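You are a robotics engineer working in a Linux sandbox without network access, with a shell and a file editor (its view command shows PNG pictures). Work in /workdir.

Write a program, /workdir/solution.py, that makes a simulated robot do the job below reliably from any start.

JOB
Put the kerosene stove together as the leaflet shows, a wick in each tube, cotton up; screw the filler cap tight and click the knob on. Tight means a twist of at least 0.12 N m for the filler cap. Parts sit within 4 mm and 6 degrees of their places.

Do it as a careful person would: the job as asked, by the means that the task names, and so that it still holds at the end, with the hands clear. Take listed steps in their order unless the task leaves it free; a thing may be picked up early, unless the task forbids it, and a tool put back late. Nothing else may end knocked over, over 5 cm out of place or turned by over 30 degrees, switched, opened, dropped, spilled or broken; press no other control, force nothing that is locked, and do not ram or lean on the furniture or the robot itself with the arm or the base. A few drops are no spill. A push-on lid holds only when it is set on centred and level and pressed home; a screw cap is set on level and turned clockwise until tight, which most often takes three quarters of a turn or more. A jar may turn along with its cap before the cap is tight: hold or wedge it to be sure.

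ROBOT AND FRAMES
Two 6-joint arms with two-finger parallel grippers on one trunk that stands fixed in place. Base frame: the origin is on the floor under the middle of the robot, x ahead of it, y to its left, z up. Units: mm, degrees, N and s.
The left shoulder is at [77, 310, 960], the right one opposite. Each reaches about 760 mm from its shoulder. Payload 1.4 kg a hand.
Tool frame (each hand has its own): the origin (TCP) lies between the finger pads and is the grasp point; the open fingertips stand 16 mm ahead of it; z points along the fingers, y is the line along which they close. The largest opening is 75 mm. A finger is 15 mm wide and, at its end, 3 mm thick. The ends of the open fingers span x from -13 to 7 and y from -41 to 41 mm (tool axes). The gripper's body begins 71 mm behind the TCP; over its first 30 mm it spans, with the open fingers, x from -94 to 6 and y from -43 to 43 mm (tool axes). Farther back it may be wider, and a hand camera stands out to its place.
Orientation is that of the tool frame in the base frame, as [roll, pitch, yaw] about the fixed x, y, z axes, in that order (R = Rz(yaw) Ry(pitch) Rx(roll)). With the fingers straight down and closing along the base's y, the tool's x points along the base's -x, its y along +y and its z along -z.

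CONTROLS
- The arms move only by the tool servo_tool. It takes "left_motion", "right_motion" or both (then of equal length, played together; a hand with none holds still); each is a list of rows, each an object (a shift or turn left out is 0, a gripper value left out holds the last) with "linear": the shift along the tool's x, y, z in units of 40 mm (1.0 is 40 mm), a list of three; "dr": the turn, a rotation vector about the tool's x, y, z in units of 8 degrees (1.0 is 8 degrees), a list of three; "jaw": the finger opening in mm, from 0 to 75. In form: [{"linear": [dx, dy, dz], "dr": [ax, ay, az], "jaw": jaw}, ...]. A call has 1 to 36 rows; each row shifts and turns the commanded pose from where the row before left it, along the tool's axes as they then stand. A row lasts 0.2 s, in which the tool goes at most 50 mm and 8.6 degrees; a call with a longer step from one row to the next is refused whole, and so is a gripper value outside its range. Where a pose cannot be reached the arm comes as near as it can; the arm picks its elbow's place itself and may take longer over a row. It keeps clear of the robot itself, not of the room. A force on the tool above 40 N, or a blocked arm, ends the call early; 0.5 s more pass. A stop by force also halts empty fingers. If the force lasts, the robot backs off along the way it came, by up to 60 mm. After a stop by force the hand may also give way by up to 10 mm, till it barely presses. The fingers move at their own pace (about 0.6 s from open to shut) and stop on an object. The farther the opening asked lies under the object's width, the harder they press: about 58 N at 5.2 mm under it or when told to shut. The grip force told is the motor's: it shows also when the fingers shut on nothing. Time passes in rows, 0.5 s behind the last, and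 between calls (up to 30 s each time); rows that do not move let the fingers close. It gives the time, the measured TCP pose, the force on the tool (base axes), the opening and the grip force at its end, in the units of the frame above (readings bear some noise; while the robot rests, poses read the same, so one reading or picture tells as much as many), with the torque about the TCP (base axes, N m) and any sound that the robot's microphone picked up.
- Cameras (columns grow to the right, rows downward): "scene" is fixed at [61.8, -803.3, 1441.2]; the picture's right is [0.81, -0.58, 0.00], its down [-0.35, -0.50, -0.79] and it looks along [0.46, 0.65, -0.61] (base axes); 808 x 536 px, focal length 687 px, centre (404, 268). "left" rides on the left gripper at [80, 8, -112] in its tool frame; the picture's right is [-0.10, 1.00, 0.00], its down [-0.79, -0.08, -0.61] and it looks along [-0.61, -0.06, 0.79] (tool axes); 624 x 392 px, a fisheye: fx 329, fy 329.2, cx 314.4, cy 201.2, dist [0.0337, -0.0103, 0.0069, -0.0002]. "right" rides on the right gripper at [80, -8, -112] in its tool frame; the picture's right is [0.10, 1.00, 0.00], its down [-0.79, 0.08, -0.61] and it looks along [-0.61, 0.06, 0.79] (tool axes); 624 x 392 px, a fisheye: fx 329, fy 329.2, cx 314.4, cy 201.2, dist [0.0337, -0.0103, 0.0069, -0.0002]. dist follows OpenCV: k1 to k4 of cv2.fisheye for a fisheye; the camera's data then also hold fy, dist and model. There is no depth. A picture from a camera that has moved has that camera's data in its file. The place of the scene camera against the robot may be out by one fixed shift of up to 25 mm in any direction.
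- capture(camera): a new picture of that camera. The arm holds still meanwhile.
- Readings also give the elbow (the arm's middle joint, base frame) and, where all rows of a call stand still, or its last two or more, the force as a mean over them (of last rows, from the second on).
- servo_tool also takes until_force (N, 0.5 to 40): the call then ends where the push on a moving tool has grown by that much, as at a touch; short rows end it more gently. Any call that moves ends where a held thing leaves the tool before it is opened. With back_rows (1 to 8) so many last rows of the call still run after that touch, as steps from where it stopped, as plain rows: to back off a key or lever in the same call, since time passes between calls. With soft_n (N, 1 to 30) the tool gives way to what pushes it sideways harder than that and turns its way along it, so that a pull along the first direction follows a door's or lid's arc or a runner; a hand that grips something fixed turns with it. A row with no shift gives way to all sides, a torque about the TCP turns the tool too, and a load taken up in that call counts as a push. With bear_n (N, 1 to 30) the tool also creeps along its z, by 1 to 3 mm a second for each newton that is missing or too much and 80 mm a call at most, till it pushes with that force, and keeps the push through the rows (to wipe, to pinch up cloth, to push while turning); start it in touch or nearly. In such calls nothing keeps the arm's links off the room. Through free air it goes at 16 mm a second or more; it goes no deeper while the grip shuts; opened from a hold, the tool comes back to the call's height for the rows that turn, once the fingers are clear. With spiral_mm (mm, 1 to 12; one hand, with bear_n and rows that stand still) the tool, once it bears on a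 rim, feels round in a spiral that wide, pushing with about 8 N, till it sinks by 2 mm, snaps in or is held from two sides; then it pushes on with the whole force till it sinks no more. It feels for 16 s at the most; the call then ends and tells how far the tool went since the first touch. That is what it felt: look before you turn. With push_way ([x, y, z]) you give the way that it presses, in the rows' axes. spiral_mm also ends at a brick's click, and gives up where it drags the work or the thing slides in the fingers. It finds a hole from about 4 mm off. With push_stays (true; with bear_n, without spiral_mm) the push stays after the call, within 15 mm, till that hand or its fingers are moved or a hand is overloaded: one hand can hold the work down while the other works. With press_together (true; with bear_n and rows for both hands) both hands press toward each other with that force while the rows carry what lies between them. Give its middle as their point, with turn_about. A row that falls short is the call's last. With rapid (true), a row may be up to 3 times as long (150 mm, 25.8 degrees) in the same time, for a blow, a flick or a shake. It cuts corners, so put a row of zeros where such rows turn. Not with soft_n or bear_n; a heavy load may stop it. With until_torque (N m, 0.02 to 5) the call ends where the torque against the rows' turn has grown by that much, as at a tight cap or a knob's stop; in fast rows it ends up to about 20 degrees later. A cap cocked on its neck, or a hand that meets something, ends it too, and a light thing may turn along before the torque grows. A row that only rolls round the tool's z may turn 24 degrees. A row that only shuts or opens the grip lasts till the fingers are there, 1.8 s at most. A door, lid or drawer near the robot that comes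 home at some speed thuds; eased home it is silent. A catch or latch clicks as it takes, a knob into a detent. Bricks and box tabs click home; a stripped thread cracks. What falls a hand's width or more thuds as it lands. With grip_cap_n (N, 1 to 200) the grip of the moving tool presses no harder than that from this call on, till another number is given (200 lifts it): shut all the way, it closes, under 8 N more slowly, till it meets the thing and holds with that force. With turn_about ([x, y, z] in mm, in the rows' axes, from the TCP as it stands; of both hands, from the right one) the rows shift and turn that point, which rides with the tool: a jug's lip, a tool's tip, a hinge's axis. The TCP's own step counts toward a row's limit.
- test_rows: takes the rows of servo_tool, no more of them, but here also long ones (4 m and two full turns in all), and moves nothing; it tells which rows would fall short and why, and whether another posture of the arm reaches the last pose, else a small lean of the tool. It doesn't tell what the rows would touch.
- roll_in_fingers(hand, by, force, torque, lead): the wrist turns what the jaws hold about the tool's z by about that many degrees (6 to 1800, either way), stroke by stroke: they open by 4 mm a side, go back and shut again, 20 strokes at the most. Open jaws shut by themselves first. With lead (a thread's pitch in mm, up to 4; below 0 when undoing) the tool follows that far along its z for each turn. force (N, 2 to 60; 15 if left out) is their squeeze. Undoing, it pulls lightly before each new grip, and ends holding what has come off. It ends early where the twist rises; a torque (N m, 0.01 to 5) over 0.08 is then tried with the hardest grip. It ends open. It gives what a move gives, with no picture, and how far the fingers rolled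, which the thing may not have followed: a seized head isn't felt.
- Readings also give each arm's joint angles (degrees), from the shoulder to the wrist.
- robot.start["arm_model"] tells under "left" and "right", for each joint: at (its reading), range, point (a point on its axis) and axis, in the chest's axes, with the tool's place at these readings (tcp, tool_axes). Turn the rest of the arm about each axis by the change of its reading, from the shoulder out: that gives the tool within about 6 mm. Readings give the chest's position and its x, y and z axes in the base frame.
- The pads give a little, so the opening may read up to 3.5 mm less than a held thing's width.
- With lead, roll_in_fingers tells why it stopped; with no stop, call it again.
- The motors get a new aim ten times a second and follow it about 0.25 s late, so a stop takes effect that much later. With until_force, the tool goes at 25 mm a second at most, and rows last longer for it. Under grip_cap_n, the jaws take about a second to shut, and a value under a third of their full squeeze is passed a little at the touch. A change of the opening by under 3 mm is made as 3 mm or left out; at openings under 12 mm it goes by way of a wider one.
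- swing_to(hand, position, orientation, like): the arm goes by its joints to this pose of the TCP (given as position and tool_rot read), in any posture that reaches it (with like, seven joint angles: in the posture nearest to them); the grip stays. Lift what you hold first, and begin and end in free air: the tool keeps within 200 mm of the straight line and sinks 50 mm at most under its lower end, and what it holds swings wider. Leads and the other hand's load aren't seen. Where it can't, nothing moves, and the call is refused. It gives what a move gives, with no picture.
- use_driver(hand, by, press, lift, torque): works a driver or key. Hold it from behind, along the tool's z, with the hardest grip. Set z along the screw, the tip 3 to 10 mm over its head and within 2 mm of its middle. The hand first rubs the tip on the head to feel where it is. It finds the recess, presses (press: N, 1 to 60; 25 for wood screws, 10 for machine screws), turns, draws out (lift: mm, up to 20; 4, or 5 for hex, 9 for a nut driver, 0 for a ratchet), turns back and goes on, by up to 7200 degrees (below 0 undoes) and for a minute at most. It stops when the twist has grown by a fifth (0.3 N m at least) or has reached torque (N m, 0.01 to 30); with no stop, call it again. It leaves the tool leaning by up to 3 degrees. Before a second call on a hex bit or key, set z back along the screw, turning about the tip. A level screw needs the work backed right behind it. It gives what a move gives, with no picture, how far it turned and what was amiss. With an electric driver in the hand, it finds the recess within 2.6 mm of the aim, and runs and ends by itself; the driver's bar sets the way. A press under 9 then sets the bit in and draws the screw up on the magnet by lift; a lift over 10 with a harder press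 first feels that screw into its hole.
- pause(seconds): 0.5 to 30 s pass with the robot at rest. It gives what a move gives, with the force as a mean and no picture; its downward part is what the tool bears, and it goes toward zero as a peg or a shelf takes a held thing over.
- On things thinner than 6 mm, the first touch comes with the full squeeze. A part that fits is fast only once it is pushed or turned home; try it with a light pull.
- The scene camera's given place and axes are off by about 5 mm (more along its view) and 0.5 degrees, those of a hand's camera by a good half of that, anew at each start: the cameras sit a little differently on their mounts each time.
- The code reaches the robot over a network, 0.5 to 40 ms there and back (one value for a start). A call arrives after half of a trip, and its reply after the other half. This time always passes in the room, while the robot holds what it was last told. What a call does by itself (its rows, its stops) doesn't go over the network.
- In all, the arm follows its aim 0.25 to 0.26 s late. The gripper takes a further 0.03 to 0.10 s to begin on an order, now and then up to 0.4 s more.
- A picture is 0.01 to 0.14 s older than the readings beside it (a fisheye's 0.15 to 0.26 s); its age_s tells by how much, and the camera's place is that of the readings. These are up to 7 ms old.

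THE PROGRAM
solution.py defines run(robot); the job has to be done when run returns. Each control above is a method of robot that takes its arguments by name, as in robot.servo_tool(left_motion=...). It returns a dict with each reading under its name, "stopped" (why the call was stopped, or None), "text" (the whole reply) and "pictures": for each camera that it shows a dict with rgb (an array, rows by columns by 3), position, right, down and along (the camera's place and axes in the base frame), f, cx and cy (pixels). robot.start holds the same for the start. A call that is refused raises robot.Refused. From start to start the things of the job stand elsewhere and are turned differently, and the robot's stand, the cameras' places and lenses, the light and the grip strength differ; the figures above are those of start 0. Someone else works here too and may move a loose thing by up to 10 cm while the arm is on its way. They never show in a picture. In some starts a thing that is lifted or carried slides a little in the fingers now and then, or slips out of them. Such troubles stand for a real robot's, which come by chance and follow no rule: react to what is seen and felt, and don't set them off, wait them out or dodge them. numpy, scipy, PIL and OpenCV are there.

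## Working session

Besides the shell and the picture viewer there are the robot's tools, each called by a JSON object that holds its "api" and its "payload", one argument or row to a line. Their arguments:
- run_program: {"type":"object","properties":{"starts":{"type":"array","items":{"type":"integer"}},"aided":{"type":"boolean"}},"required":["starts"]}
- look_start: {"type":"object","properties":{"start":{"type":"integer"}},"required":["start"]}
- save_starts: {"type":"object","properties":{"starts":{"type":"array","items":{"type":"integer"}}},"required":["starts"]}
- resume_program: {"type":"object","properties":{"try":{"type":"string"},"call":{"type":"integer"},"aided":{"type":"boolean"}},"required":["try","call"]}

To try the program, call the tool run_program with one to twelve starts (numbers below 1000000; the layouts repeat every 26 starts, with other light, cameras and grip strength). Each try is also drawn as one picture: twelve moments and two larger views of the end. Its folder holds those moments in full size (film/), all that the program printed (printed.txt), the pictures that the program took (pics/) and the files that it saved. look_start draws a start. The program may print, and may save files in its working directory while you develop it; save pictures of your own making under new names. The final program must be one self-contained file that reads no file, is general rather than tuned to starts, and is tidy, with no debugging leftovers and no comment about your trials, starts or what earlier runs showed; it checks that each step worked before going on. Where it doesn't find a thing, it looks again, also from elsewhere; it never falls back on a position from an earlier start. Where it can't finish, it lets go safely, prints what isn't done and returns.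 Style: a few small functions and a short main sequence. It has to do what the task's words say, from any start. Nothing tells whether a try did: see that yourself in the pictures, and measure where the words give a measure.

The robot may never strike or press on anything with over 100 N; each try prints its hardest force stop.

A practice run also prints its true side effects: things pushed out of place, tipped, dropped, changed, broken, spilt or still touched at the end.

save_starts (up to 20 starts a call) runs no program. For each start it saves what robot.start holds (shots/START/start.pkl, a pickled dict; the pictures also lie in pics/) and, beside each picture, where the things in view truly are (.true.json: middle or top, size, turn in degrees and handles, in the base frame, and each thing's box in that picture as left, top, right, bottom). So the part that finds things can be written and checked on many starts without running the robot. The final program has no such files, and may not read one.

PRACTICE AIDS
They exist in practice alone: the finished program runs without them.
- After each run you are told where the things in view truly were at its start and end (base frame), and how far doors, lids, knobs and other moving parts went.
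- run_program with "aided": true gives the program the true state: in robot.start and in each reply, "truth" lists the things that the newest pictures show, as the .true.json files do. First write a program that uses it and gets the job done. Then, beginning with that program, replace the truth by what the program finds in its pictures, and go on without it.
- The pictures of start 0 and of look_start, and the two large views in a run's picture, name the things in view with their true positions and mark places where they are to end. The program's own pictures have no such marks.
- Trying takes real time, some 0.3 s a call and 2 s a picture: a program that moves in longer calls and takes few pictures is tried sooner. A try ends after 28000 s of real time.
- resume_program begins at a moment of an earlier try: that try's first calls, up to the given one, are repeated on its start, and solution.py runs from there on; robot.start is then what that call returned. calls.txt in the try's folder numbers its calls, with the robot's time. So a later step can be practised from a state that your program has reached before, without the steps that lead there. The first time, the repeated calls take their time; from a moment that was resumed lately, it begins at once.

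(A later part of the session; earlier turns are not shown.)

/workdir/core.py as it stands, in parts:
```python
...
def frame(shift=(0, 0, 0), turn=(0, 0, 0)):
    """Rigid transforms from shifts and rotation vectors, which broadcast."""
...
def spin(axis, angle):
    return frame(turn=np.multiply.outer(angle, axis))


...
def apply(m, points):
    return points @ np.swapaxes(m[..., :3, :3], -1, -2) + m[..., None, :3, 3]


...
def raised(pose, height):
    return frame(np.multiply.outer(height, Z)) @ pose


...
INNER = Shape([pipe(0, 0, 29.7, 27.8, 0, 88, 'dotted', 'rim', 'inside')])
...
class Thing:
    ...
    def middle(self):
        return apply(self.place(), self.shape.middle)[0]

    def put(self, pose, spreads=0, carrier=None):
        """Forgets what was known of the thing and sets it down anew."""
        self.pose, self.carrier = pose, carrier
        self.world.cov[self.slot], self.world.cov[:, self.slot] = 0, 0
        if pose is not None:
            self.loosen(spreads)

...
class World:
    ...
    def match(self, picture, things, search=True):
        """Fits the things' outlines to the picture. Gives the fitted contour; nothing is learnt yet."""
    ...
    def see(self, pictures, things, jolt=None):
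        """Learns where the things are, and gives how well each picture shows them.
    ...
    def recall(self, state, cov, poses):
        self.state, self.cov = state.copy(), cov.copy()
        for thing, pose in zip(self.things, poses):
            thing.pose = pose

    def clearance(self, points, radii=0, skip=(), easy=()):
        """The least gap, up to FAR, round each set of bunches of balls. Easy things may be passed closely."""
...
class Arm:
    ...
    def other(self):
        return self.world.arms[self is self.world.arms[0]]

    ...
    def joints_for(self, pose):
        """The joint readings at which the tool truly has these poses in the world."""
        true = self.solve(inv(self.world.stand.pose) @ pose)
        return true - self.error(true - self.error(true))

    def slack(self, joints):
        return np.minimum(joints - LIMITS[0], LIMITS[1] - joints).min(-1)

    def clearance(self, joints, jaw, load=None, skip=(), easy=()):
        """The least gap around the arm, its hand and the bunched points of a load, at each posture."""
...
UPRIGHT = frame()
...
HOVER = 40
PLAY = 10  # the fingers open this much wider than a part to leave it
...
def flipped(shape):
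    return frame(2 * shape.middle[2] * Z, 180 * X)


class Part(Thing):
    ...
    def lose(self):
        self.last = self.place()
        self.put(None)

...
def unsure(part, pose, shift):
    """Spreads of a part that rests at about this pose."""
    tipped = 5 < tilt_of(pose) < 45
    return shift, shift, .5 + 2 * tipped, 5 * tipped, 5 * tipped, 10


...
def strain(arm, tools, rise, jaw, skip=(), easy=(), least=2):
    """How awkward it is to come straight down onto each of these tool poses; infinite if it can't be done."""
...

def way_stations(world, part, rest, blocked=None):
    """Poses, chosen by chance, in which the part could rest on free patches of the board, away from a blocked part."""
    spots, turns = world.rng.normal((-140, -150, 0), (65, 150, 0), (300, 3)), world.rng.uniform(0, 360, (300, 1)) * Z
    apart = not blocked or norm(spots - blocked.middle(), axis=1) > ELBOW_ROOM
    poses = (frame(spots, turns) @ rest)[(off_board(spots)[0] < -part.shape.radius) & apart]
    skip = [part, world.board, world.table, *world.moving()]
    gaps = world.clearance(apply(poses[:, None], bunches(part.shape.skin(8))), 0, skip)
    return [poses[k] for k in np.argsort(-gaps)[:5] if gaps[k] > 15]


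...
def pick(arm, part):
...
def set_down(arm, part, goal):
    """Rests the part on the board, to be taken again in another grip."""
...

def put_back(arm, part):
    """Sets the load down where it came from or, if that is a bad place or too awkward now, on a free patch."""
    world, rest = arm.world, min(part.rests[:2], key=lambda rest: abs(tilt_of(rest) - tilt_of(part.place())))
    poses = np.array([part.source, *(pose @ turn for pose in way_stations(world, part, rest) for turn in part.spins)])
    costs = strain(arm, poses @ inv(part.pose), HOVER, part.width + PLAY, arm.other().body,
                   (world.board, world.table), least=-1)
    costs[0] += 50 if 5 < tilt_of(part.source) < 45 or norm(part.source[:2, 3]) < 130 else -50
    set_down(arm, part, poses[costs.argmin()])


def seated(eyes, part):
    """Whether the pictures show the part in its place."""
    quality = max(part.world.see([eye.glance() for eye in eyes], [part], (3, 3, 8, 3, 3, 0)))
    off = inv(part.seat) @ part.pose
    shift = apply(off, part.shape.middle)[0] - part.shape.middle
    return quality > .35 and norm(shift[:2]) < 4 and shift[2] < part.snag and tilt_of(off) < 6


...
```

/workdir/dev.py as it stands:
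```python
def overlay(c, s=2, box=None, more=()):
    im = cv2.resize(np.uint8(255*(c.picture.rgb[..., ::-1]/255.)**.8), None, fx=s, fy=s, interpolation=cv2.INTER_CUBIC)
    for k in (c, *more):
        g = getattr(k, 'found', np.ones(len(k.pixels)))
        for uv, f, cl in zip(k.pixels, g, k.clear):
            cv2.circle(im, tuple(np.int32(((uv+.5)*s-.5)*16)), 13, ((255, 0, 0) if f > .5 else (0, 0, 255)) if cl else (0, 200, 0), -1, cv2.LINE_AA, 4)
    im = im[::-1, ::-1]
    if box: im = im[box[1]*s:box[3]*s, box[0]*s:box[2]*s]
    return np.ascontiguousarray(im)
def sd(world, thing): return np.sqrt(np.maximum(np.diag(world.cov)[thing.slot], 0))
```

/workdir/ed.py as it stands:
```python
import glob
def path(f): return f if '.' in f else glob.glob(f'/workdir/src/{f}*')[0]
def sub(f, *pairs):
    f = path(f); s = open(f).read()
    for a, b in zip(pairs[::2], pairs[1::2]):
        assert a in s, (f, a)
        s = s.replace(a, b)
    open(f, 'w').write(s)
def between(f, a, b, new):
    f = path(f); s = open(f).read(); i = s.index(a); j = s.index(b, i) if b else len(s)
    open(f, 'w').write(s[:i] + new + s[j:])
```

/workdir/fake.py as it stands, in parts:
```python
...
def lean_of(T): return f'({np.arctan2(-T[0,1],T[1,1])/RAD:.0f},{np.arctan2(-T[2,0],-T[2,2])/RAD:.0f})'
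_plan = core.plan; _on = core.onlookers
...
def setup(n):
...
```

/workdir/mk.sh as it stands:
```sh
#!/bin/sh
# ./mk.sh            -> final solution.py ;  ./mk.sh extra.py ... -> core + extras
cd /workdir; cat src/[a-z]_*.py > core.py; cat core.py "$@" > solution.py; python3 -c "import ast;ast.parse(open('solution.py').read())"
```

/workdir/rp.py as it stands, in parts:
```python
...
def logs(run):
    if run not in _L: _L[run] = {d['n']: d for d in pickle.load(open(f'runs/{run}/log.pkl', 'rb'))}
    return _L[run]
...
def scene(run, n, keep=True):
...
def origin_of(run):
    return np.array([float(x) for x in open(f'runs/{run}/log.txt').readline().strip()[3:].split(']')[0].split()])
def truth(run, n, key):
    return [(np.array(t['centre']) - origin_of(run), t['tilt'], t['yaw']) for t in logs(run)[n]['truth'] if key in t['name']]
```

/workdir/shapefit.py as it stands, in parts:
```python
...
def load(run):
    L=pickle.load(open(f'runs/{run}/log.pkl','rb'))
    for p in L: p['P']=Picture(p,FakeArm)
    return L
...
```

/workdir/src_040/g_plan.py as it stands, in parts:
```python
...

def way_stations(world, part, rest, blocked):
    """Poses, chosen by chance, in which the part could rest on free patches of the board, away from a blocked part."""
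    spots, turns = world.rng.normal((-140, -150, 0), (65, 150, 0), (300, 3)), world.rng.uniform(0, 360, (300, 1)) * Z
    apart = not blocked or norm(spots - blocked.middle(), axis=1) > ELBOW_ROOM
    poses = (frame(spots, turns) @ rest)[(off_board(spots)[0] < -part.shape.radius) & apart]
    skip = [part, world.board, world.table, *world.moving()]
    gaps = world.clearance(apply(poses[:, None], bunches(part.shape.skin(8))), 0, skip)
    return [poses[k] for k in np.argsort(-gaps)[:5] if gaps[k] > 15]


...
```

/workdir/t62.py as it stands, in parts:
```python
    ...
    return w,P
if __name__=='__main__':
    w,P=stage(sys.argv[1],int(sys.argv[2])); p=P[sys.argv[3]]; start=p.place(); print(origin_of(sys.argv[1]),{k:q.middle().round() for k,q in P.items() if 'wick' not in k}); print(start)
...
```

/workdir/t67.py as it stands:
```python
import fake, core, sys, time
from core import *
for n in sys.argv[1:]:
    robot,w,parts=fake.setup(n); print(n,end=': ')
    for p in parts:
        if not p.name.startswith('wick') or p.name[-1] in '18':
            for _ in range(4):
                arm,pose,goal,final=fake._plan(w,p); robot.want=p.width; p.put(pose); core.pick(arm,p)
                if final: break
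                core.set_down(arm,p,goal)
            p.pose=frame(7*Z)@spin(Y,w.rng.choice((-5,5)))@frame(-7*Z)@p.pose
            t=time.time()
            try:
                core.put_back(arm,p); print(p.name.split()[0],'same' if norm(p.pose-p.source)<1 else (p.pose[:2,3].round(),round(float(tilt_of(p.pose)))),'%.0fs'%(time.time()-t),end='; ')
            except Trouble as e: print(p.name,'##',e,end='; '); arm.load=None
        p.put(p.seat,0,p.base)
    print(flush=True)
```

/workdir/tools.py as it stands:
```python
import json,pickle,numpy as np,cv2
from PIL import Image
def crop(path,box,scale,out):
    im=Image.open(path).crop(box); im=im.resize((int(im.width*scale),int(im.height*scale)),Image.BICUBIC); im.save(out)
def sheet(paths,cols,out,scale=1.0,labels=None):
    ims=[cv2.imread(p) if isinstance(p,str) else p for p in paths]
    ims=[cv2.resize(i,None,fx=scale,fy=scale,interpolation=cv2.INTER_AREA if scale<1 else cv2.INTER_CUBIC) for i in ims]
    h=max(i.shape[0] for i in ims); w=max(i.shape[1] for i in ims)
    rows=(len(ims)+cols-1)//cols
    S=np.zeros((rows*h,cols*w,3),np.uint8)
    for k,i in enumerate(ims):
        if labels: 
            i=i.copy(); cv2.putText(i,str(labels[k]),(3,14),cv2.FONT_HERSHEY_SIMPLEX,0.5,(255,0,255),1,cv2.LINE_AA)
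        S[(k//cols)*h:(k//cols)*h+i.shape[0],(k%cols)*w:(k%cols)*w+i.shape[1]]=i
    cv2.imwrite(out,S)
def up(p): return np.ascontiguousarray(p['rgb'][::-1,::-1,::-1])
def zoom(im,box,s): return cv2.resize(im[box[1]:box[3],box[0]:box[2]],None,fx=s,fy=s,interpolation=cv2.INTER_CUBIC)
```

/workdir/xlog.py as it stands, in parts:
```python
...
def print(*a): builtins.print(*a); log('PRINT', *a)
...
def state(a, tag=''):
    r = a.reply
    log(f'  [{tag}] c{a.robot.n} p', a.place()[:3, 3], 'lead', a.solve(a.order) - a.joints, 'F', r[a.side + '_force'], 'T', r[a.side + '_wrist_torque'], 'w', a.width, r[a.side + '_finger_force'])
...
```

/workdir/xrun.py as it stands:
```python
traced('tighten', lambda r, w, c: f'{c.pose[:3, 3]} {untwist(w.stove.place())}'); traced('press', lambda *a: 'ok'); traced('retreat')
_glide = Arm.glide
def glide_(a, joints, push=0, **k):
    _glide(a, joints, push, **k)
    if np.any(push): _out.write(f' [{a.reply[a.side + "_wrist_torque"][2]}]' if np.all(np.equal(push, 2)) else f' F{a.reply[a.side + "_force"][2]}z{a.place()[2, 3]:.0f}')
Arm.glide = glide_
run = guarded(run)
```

```bash
cd /workdir && cat > t68.py <<'E'
import fake, core, sys, time
from core import *
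robot,w,parts=fake.setup('18'); p=parts[0]
for _ in range(1):
    r=fake._plan(w,p); print(r and r[3])
    arm,pose,goal,final=r; robot.want=p.width; p.put(pose); core.pick(arm,p)
p0=p.pose
for s in (0,-5,5):
    p.pose=frame(7*Z)@spin(Y,s)@frame(-7*Z)@p0
    poses = np.array([p.source, *(pose @ turn for pose in way_stations(w, p, UPRIGHT) for turn in p.spins)]); tools=poses@inv(p.pose)
    costs = strain(arm, tools, HOVER, p.width + PLAY, arm.other().body, (w.board, w.table), least=-1)
    j=arm.joints_for(tools); print(s,len(poses),np.isfinite(costs).sum(),costs[0],arm.slack(j)[0],j[0],(arm.slack(j)>0).sum(), fake.lean_of(tools[0]), arm.clearance(j[:1],39,None,arm.other().body,(w.board,w.table)))
E
OMP_NUM_THREADS=1 python3 t68.py
```

```text
True
0 181 1 6.020041379402395 4.225449480611488 [-72.8  86.3 -61.8  17.2  41.4 -30.6] 1 (-23,60) [6.7]
-5 181 0 inf -10.239214888208764 [-71.9  91.6 -76.2  31.4  38.1 -33.4] 0 (-23,55) [12.4]
5 181 0 inf 16.413170956879043 [-73.6  82.4 -49.6   3.5  44.4 -27.2] 1 (-23,65) [-3.2]
```

```bash
cd /workdir && python3 - <<'E'
from ed import *
between('h_move', "def put_back(arm, part):", "def seated(", """def put_back(arm, part):
    \"\"\"Sets the load down as it was or, if it has slid so that this is out of reach, with the hand as it was.\"\"\"
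    if arm.slack(arm.joints_for(raised(part.source @ inv(part.pose), (0, HOVER)))).min() > 0:
        return set_down(arm, part, part.source)
    set_down(arm, part, part.source @ part.grip @ part.pose)
    part.lose()


""")
sub('g_plan', "blocked=None):\n    \"\"\"Poses", "blocked):\n    \"\"\"Poses")
E
./mk.sh; sed -i "s/'same' if norm(p.pose-p.source)<1 else/'lost' if p.pose is None else 'same' if norm(p.pose-p.source)<1 else/" t67.py
OMP_NUM_THREADS=1 timeout 550 python3 t67.py 16 3 13 > f1.txt 2>&1 & OMP_NUM_THREADS=1 timeout 550 python3 t67.py 0 18 10 > f2.txt 2>&1; wait; cat f1.txt f2.txt; diff -r src src_040
```

```text
16: filler same 0s; knob same 0s; wick same 0s; wick same 0s; inner same 0s; flame same 0s; outer same 0s; heat same 0s; pan same 0s; 
3: filler same 0s; knob same 0s; wick same 0s; wick same 0s; inner same 0s; flame same 0s; outer same 0s; heat lost 0s; pan same 0s; 
13: filler same 0s; knob same 0s; wick same 0s; wick same 0s; inner same 0s; flame same 0s; outer same 0s; heat same 0s; pan same 0s; 
0: filler same 0s; knob same 0s; wick same 0s; wick same 0s; inner same 0s; flame same 0s; outer same 0s; heat same 0s; pan same 0s; 
18: filler lost 0s; knob same 0s; wick same 0s; wick lost 0s; inner same 0s; flame same 0s; outer same 0s; heat same 0s; pan same 0s; 
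10: filler same 0s; knob same 0s; wick same 0s; wick same 0s; inner same 0s; flame same 0s; outer same 0s; heat same 0s; pan same 0s; 
diff -r src/e_arm.py src_040/e_arm.py
15c15
< OPEN, SHUT = 75, .3
---
> OPEN = 75
diff -r src/e_parts.py src_040/e_parts.py
61c61
<         return max(SHUT, self.width - 3.5) < opening < self.width + 4
---
>         return max(.7, self.width - 3.5) < opening < self.width + 4
diff -r src/h_move.py src_040/h_move.py
44,48d43
<     if not part.fits(arm.width):
<         arm.slide(raised(arm.place(), -HOVER), 5)
<         let_go(arm, part.source)
<         part.lose()
<         raise Trouble(f'the {part.name} slips in the fingers')
94c89
<         if not part.fits(arm.width) or np.isinf(seat_costs(arm, part, seat[None])):
---
>         if np.isinf(seat_costs(arm, part, seat[None])):
140,147d134
< def put_back(arm, part):
<     """Sets the load down as it was or, if it has slid so that this is out of reach, with the hand as it was."""
<     if arm.slack(arm.joints_for(raised(part.source @ inv(part.pose), (0, HOVER)))).min() > 0:
<         return set_down(arm, part, part.source)
<     set_down(arm, part, part.source @ part.grip @ part.pose)
<     part.lose()
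< 
< 
190,191c177,178
<         if part and arm.width > SHUT:
<             put_back(arm, part)
---
>         if part and part.fits(arm.width):
>             set_down(arm, part, part.source)
```

```bash
cd /workdir && sed -i 's/(0, HOVER)))).min() > 0:/(0, HOVER)))).min() > -2:/' src/h_move.py && ./mk.sh && cat > t69.py <<'E'
from rp import *
import re,os
cases=[]
for d in sorted(glob.glob('runs/03[2-9]_*')+glob.glob('runs/04*')):
    run=d[5:]
    try: L=logs(run); S=origin_of(run)
    except Exception: continue
    for l in open(d+'/log.txt'):
        m=re.match(r'\s+p(\d+) c\d+ (l|r) inner sleeve',l)
        if m and int(m[1]) in L:
            n=int(m[1]); t=truth(run,n,'inner')
            if t and t[0][1]>80 and 'inner sleeve' in L[n]['things']:
                est=L[n]['things']['inner sleeve']; c,tilt,yaw=t[0]
                T=frame(c,yaw*Z)@spin(Y,tilt)@frame(-INNER.middle)
                if T[:3,2]@est[:3,2]<0: T=T@flipped(INNER)
                e=inv(T)[:3,:3]@(apply(est,INNER.middle)[0]-c); ang=np.degrees(np.arccos(min(1,T[:3,2]@est[:3,2])))
                cases.append((run,n,T,L[n]['jaw'],e,ang)); 
pickle.dump(cases,open('lying.pkl','wb')); print(len(cases))
for c in cases:
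    if norm(c[4])>4.5 or c[5]>4: print(c[0],c[1],c[3],c[4].round(1),round(c[5]))
E
OMP_NUM_THREADS=1 python3 t69.py
```

```text
147
032_start126 181 75.0 [-0.7  0.4  0.9] 90
032_start126 182 75.0 [-0.7  0.4  0.9] 90
032_start126 183 75.0 [-0.7  0.4  0.9] 90
032_start126 184 58.7 [-1.2 -0.8  0.6] 88
032_start126 185 58.7 [ 2.4  3.4 -1.2] 88
032_start126 186 58.7 [-0.3 -0.6  0.5] 90
032_start126 187 58.7 [-0.5 -1.4  0.2] 89
032_start126 188 73.7 [-0.7 -0.4 -5. ] 89
032_start126 189 73.7 [-1.   0.8  1.3] 89
032_start126 190 73.7 [-1.1  0.8  1. ] 90
032_start126 191 58.4 [-2.4  0.8  1. ] 90
032_start128 184 74.9 [-0.7  1.1 -0.5] 90
032_start128 185 74.9 [-0.7  1.1 -0.5] 90
032_start128 186 74.9 [-0.7  1.1 -0.5] 90
032_start128 187 56.9 [-0.4 -0.6  3.1] 88
032_start128 188 56.9 [-2.5  0.6 -0.7] 89
032_start128 189 56.9 [-1.7 -0.  -0. ] 90
032_start128 190 56.9 [-1.5 -0.5 -0.4] 90
032_start128 191 73.7 [ 0.3 -1.3 -0.7] 89
032_start128 192 73.7 [-0.1 -0.3  0.4] 90
032_start128 193 73.7 [-0.5 -0.3  0.3] 90
032_start128 194 58.1 [-1.3 -0.4  1.3] 90
036_start139 192 74.2 [ 0.3  0.7 -2.3] 90
036_start139 193 74.2 [ 0.3 -2.6  3.2] 88
036_start139 194 74.2 [ 0.3 -2.6  3.2] 88
036_start139 195 58.7 [-1.1 -2.3  2.1] 85
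036_start139 196 58.7 [ 2.7 -1.6 -0.7] 90
036_start139 197 58.7 [ 2.8 -1.8  0.3] 89
036_start139 198 58.7 [ 2.9 -1.8  0.3] 90
036_start139 199 73.9 [-0.7 -1.7 -2.3] 88
036_start139 200 73.9 [-1.1 -1.3 -1.9] 90
036_start139 201 73.9 [-0.9 -0.9 -1.7] 90
036_start139 202 56.8 [-1.7 -0.1 -1.7] 90
036_start155 157 74.5 [-0.8 -0.2  0.4] 90
036_start155 160 74.5 [-0.5  1.2  0.3] 89
036_start155 161 74.5 [ -0.2 -12.7   1.1] 90
036_start155 162 74.5 [ -0.4 -12.2   0.7] 89
036_start155 163 57.8 [ -1.9 -10.6   0.7] 90
036_start155 164 57.8 [ 6.2 -9.2 -0.1] 90
036_start155 165 57.8 [ 7.1 -9.6  0.1] 89
036_start155 166 73.8 [  0.3 -11.4   4.8] 90
036_start155 167 73.8 [-0.7 14.2 -9.1] 88
036_start155 168 73.8 [-0.7 14.2 -7.4] 87
036_start155 169 57.5 [-1.6 14.5 -2.7] 83
038_start232 178 75.0 [-0.7  1.  -1. ] 90
038_start232 179 75.0 [-0.7  1.  -1. ] 90
038_start232 180 75.0 [-0.7  1.  -1. ] 90
038_start232 181 57.0 [-2.  -0.5  2.6] 89
038_start232 182 57.0 [-1.8  0.8 -0.5] 90
038_start232 183 57.0 [-1.4 -0.4  0.2] 89
038_start232 184 57.0 [-1.5 -0.9  0.5] 89
038_start232 185 74.0 [0.3 0.7 3.3] 90
038_start232 190 74.0 [  0.3 -11.1  -0.5] 90
038_start232 191 74.0 [-0.3 -1.5  0.2] 89
038_start232 192 74.0 [-0.3 -1.4  0. ] 89
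038_start232 193 58.0 [-0.9 -2.  -0.8] 90
038_start232 194 58.0 [0.2 1.1 0.7] 90
038_start232 195 58.0 [-0.2 -0.5 -0.7] 90
038_start232 196 58.0 [0.4 0.5 0.4] 90
038_start232 197 74.0 [ 0.3  1.  -5.1] 90
038_start232 198 74.0 [ 0.  -0.5 -0.3] 90
038_start232 199 74.0 [-0.3  0.1  0.4] 90
038_start232 200 56.8 [-1.2  0.2 -0.9] 90
039_start230 181 74.9 [-0.7 -0.5  0.1] 90
039_start230 182 74.9 [-0.7 -0.5  0.1] 90
039_start230 183 74.9 [-0.7 -0.5  0.1] 90
039_start230 184 58.1 [-0.4  0.1  1.2] 89
039_start230 185 58.1 [ 4.3 -7.1 -0.1] 89
039_start230 186 58.1 [-1.2 -0.5  0.7] 90
039_start230 187 58.1 [-1.5 -0.2  0.1] 90
039_start230 188 74.1 [-0.7 -0.7 -4.3] 88
039_start230 189 74.1 [-0.7 -0.7 -4.3] 88
039_start230 190 74.1 [-0.7 -0.7 -4.3] 88
039_start230 191 58.1 [ 1.6 -2.3 -2.8] 87
039_start233 158 73.9 [-0.8  0.1  0.1] 89
039_start233 159 73.9 [-0.5 -5.8  1.3] 89
039_start233 160 73.9 [-0.6 -6.2  1.7] 89
039_start233 161 57.7 [-3.  -6.6  2.5] 90
039_start233 162 57.7 [ 4.3 -6.7 -0. ] 90
039_start233 163 57.7 [ 5.   6.1 -0. ] 90
039_start233 164 57.7 [ 4.8  6.1 -0.4] 90
039_start233 165 73.6 [-0.7  6.8 -5.2] 89
039_start233 166 73.6 [-0.7 -6.7  0.4] 89
039_start233 167 73.6 [-0.7 -6.5  0.5] 89
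039_start233 168 58.2 [-1.2 -7.4  0.6] 89
039_start243 189 74.5 [ 0.2  2.5 -0.3] 89
039_start243 190 74.5 [ -0.8  -4.4 -11.5] 86
039_start243 191 74.5 [-0.8 -4.8 -7.2] 83
039_start243 194 74.5 [-0.8  0.9  0.6] 88
039_start243 195 74.5 [-0.8  0.9  0.6] 88
039_start243 196 74.5 [-0.8  0.9  0.6] 88
039_start243 197 58.2 [-2.  -2.1  2.4] 90
039_start243 198 58.2 [ 0.8 -2.7 -1.3] 89
039_start243 199 58.2 [-0.3 -0.4 -0.4] 90
039_start243 200 75.0 [ 0.3  0.3 -9.3] 90
039_start243 201 75.0 [-1.5  6.1  0.3] 89
039_start243 202 75.0 [-0.9  3.3  1.1] 90
039_start243 203 58.2 [-1.4 -3.4 -1.8] 89
040_start269 163 73.8 [ 0.3  2.3 -0.1] 90
040_start269 164 73.8 [0.3 2.  0.3] 90
040_start269 165 73.8 [0.3 2.3 0.6] 90
040_start269 166 58.0 [-1.4  2.2  0.3] 89
040_start269 167 58.0 [-0.5  0.6  0.3] 85
040_start269 168 58.0 [-1.1 -0.6  0.8] 87
040_start269 169 58.0 [-0.8  0.2  1.1] 88
040_start269 170 58.0 [-1.1  0.6  1.2] 88
040_start269 171 74.1 [ 0.3  0.2 -2.3] 89
040_start269 172 74.1 [ 0.2 -1.  -0.2] 90
040_start269 173 74.1 [ 0.3 -1.  -0.1] 90
040_start269 174 57.4 [-0.6  0.4  0.9] 89
040_start269 175 57.4 [-0.5  0.8  0.1] 58
040_start269 176 57.4 [ 0.9  0.9 -0.1] 58
040_start269 177 74.4 [ 0.3 -1.3 -2.5] 90
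040_start269 178 74.4 [-0.1 -2.1 -0.8] 90
040_start269 179 74.4 [-0.2 -2.  -0.9] 90
040_start269 180 58.3 [-0.7  0.9  1.2] 86
040_start282 170 74.8 [-0.7 -0.3  0.3] 90
040_start282 171 74.8 [-0.7 -0.3  0.3] 90
040_start282 172 74.8 [-0.6 -1.6  0.8] 90
040_start282 173 50.0 [-28.6  -2.  -14.3] 84
040_start284 179 74.7 [-0.7  1.3 -0.2] 89
040_start284 180 74.7 [-0.7  1.3 -0.2] 89
040_start284 181 74.7 [-0.7 -1.5  1.8] 89
040_start284 182 57.0 [-2.1  2.3 -2.5] 90
040_start284 183 57.0 [-0.9 -0.  -1.5] 90
040_start284 184 57.0 [-0.4 -0.7  1.5] 90
040_start284 185 74.0 [-0.7  1.7 -2.4] 89
040_start284 186 74.0 [-0.6  1.3 -0.6] 89
040_start284 187 74.0 [-0.6  1.3 -0.9] 90
040_start284 188 58.5 [ 0.1 -0.7  1.6] 90
040_start285 163 74.4 [-0.7  0.7  1.1] 90
040_start285 164 74.4 [-0.7  0.7  1.1] 90
040_start285 165 74.4 [-0.6 -1.2 -0.9] 89
040_start285 166 57.0 [-2.3  1.8  0.9] 90
040_start285 167 57.0 [-2.5  0.5 -0.4] 89
040_start285 168 57.0 [-1.7 -1.  -0.1] 89
040_start285 169 73.9 [-0.7 -2.2 -0.9] 88
040_start285 170 73.9 [ -0.8   9.7 -14.2] 86
040_start285 171 73.9 [ -0.8  10.4 -10.1] 83
040_start285 172 58.9 [-3.5  9.9 -5.4] 80
040_start285 173 58.9 [-2.7  9.7 -4.1] 76
040_start285 174 58.9 [-2.5  9.9 -3.8] 76
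040_start285 175 58.9 [-3.3 10.1 -4.2] 76
040_start285 176 73.8 [-0.7  9.9  0.6] 81
040_start285 177 73.8 [-0.6  9.2  0.1] 90
040_start285 178 73.8 [-0.3  9.1  0.5] 90
040_start285 179 58.6 [-1.   9.5  0. ] 90
```

```bash
cd /workdir && sed -i 's/T=frame(c,yaw\*Z)/T=frame(c,(yaw+90)*Z)/' t69.py && OMP_NUM_THREADS=1 python3 t69.py | wc -l && cat > t70.py <<'E'
from rp import *
import core,os
cases=pickle.load(open('lying.pkl','rb'))
def trial(cases,variant=None,reps=2,show=None):
    out=[]
    for run,n,T,jaw,e,ang in cases:
        pic,w,P=scene(run,n); p=P['inner']; rng=np.random.default_rng(n); c=apply(T,INNER.middle)[0]
        if variant: variant(pic,w,P)
        keep=(w.state.copy(),w.cov.copy(),[t.pose for t in w.things])
        for k in range(reps):
            w.recall(*keep)
            s=np.r_[rng.normal(0,3,2),0]; T0=frame(c+s,rng.normal(0,3)*Z)@frame(-c)@T
            p.put(T0,(2.2,2.2,.5+(jaw<65),0,0,5))
            q,=w.see([pic],[p],unsure(p,T0,8))
            err=inv(T)[:3,:3]@(p.middle()-c); a=np.degrees(np.arccos(min(1,T[:3,2]@p.pose[:3,2])))
            out.append((run,n,jaw,q,norm(s),norm(err),err[2],a))
    return out
def report(name,out):
    o=np.array([x[2:] for x in out]); print(name,'n',len(o),'q %.2f'%np.median(o[:,1]),'q<.25 %.2f'%np.mean(o[:,1]<.25),'err med %.1f'%np.median(o[:,3]),'>3: %.2f >5: %.2f >8: %.2f'%tuple(np.mean(o[:,3]>x) for x in (3,5,8)),'ang>4: %.2f'%np.mean(o[:,5]>4),'start>3 %.2f'%np.mean(o[:,2]>3),flush=True)
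def undot(size):
    def f(pic,w,P):
        k=cv2.getStructuringElement(cv2.MORPH_ELLIPSE,(size,size))
        pic.rgb=cv2.morphologyEx(pic.rgb,cv2.MORPH_CLOSE,k)
        red,green,blue=np.log(pic.rgb+8).transpose(2,0,1); pic.hue=np.dstack([green-red,(red+green)/2-blue,(red+green+blue)/3])
    return f
if __name__=='__main__':
    for name in sys.argv[1:]:
        t=time.time(); report(name,trial(cases[::2],eval(name))); print('  %.0fs'%(time.time()-t))
E
OMP_NUM_THREADS=1 timeout 560 python3 t70.py None > f1.txt 2>&1 & OMP_NUM_THREADS=1 timeout 560 python3 t70.py 'undot(13)' > f2.txt 2>&1; wait; cat f1.txt f2.txt
```

```text
44
Traceback (most recent call last):
  File "/workdir/t70.py", line 28, in <module>
    t=time.time(); report(name,trial(cases[::2],eval(name))); print('  %.0fs'%(time.time()-t))
                               ~~~~~^^^^^^^^^^^^^^^^^^^^^^^
  File "/workdir/t70.py", line 7, in trial
    pic,w,P=scene(run,n); p=P['inner']; rng=np.random.default_rng(n); c=apply(T,INNER.middle)[0]
            ~~~~~^^^^^^^
  File "/workdir/rp.py", line 20, in scene
    d = dict(logs(run)[n]); d['rgb'] = raw(run, n)[0]['rgb']
                                       ~~~^^^^^^^^
  File "/workdir/rp.py", line 14, in raw
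    f = files(run)[n + 1]; d = json.load(open(f[:-3] + 'json')); d['rgb'] = np.ascontiguousarray(cv2.imread(f)[..., ::-1]); return d, f.split('_')[-1][:-4]
        ~~~~~~~~~~^^^^^^^
IndexError: list index out of range
Traceback (most recent call last):
  File "/workdir/t70.py", line 28, in <module>
    t=time.time(); report(name,trial(cases[::2],eval(name))); print('  %.0fs'%(time.time()-t))
                               ~~~~~^^^^^^^^^^^^^^^^^^^^^^^
  File "/workdir/t70.py", line 7, in trial
    pic,w,P=scene(run,n); p=P['inner']; rng=np.random.default_rng(n); c=apply(T,INNER.middle)[0]
            ~~~~~^^^^^^^
  File "/workdir/rp.py", line 20, in scene
    d = dict(logs(run)[n]); d['rgb'] = raw(run, n)[0]['rgb']
                                       ~~~^^^^^^^^
  File "/workdir/rp.py", line 14, in raw
    f = files(run)[n + 1]; d = json.load(open(f[:-3] + 'json')); d['rgb'] = np.ascontiguousarray(cv2.imread(f)[..., ::-1]); return d, f.split('_')[-1][:-4]
        ~~~~~~~~~~^^^^^^^
IndexError: list index out of range
```

```bash
cd /workdir && for r in 032_start126 036_start139 038_start232 039_start230 040_start269 040_start282 040_start285; do echo $r $(ls runs/$r/pics | grep -c png) $(ls runs/$r | grep -c jpg) $(tail -1 runs/$r/log.txt); done; ls runs/040_start282/pics | head -8;  ls runs/040_start282/pics | tail -4; df -h . | tail -1
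```

```text
032_start126 0 279 END 2597s cpu 291s calls 823 pics 279
036_start139 279 276 END 3588s cpu 565s calls 799 pics 276
038_start232 304 301 END 3812s cpu 512s calls 921 pics 301
039_start230 278 275 END 4207s cpu 436s calls 895 pics 275
040_start269 277 274 END 4318s cpu 738s calls 788 pics 274
040_start282 446 443 END 7062s cpu 1736s calls 1186 pics 443
040_start285 272 269 END 4278s cpu 733s calls 777 pics 269
000_left.json
000_left.png
000_right.json
000_right.png
000_scene.json
000_scene.png
002_right.json
002_right.png
997_left.json
997_left.png
999_left.json
999_left.png
/dev/vda        252G  6.5G   75G   8% /ls: cannot access 'runs/032_start126/pics': No such file or directory
```

```bash
cd /workdir && sed -i "s/^cases=pickle.load(open('lying.pkl','rb'))/cases=[c for c in pickle.load(open('lying.pkl','rb')) if c[0]>'036']/" t70.py
OMP_NUM_THREADS=1 timeout 560 python3 t70.py None > f1.txt 2>&1 & OMP_NUM_THREADS=1 timeout 560 python3 t70.py 'undot(13)' > f2.txt 2>&1; wait; cat f1.txt f2.txt
```

```text
None n 126 q 0.34 q<.25 0.24 err med 2.7 >3: 0.46 >5: 0.26 >8: 0.08 ang>4: 0.09 start>3 0.67
  31s
undot(13) n 126 q 0.29 q<.25 0.38 err med 2.8 >3: 0.46 >5: 0.21 >8: 0.04 ang>4: 0.06 start>3 0.67
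  33s
```

```bash
cd /workdir && cat > t71.py <<'E'
from t70 import *
out=trial(cases[::2],undot(13),1)
bad=[(o[0],o[1]) for o in out if o[5]>4.5][:12]; print([(o[0][-3:],o[1],round(o[3],2),round(o[5]),round(o[6])) for o in out if o[5]>4.5])
ims=[]
for run,n,T,jaw,e,ang in cases:
    if (run,n) in bad:
        pic,w,P=scene(run,n); p=P['inner']; p.put(T,(.5,.5,.5,0,0,.5)); c=w.match(pic,[p],False)
        im=overlay(c,1); cv2.putText(im,f'{run[-3:]} {n} {c.quality:.2f}',(5,20),0,.6,(0,255,255),2); ims.append(im[20:,110:530])
ims+=[0*ims[0]]*(12-len(ims))
cv2.imwrite('v/a.png',np.vstack([np.hstack(ims[k:k+4]) for k in (0,4,8)]))
E
OMP_NUM_THREADS=1 python3 t71.py
```

```text
[('139', 192, np.float64(0.21), 5, -4), ('139', 196, np.float64(0.27), 6, 6), ('139', 202, np.float64(0.28), 6, -5), ('155', 164, np.float64(0.16), 5, -4), ('230', 182, np.float64(0.28), 8, 8), ('230', 184, np.float64(0.27), 9, 8), ('230', 188, np.float64(0.18), 5, 4), ('233', 158, np.float64(0.46), 5, 5), ('233', 160, np.float64(0.33), 7, 7), ('243', 202, np.float64(0.25), 6, -4), ('269', 165, np.float64(0.34), 5, 5), ('282', 170, np.float64(0.17), 6, -6), ('285', 165, np.float64(0.09), 6, -2)]
```

View /workdir/v/a.png

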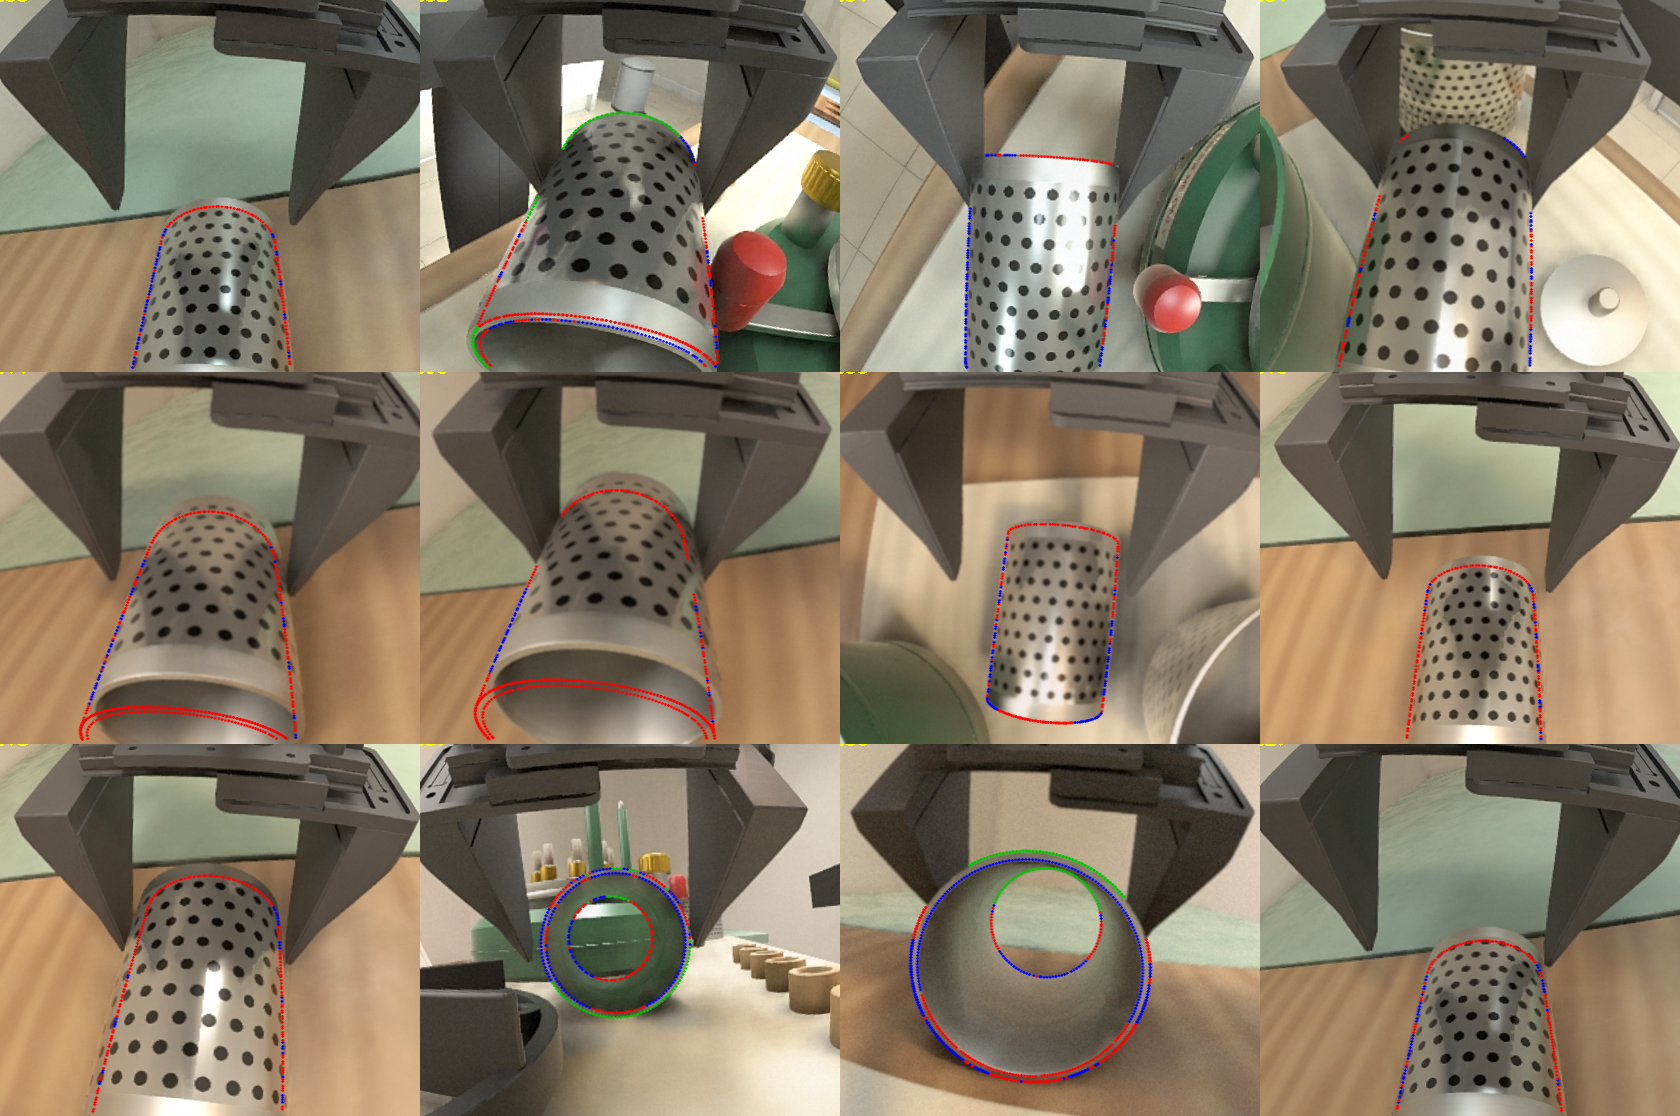

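```bash
cd /workdir && ./mk.sh dev.py xlog.py xrun.py
```

```text
(no output)
```

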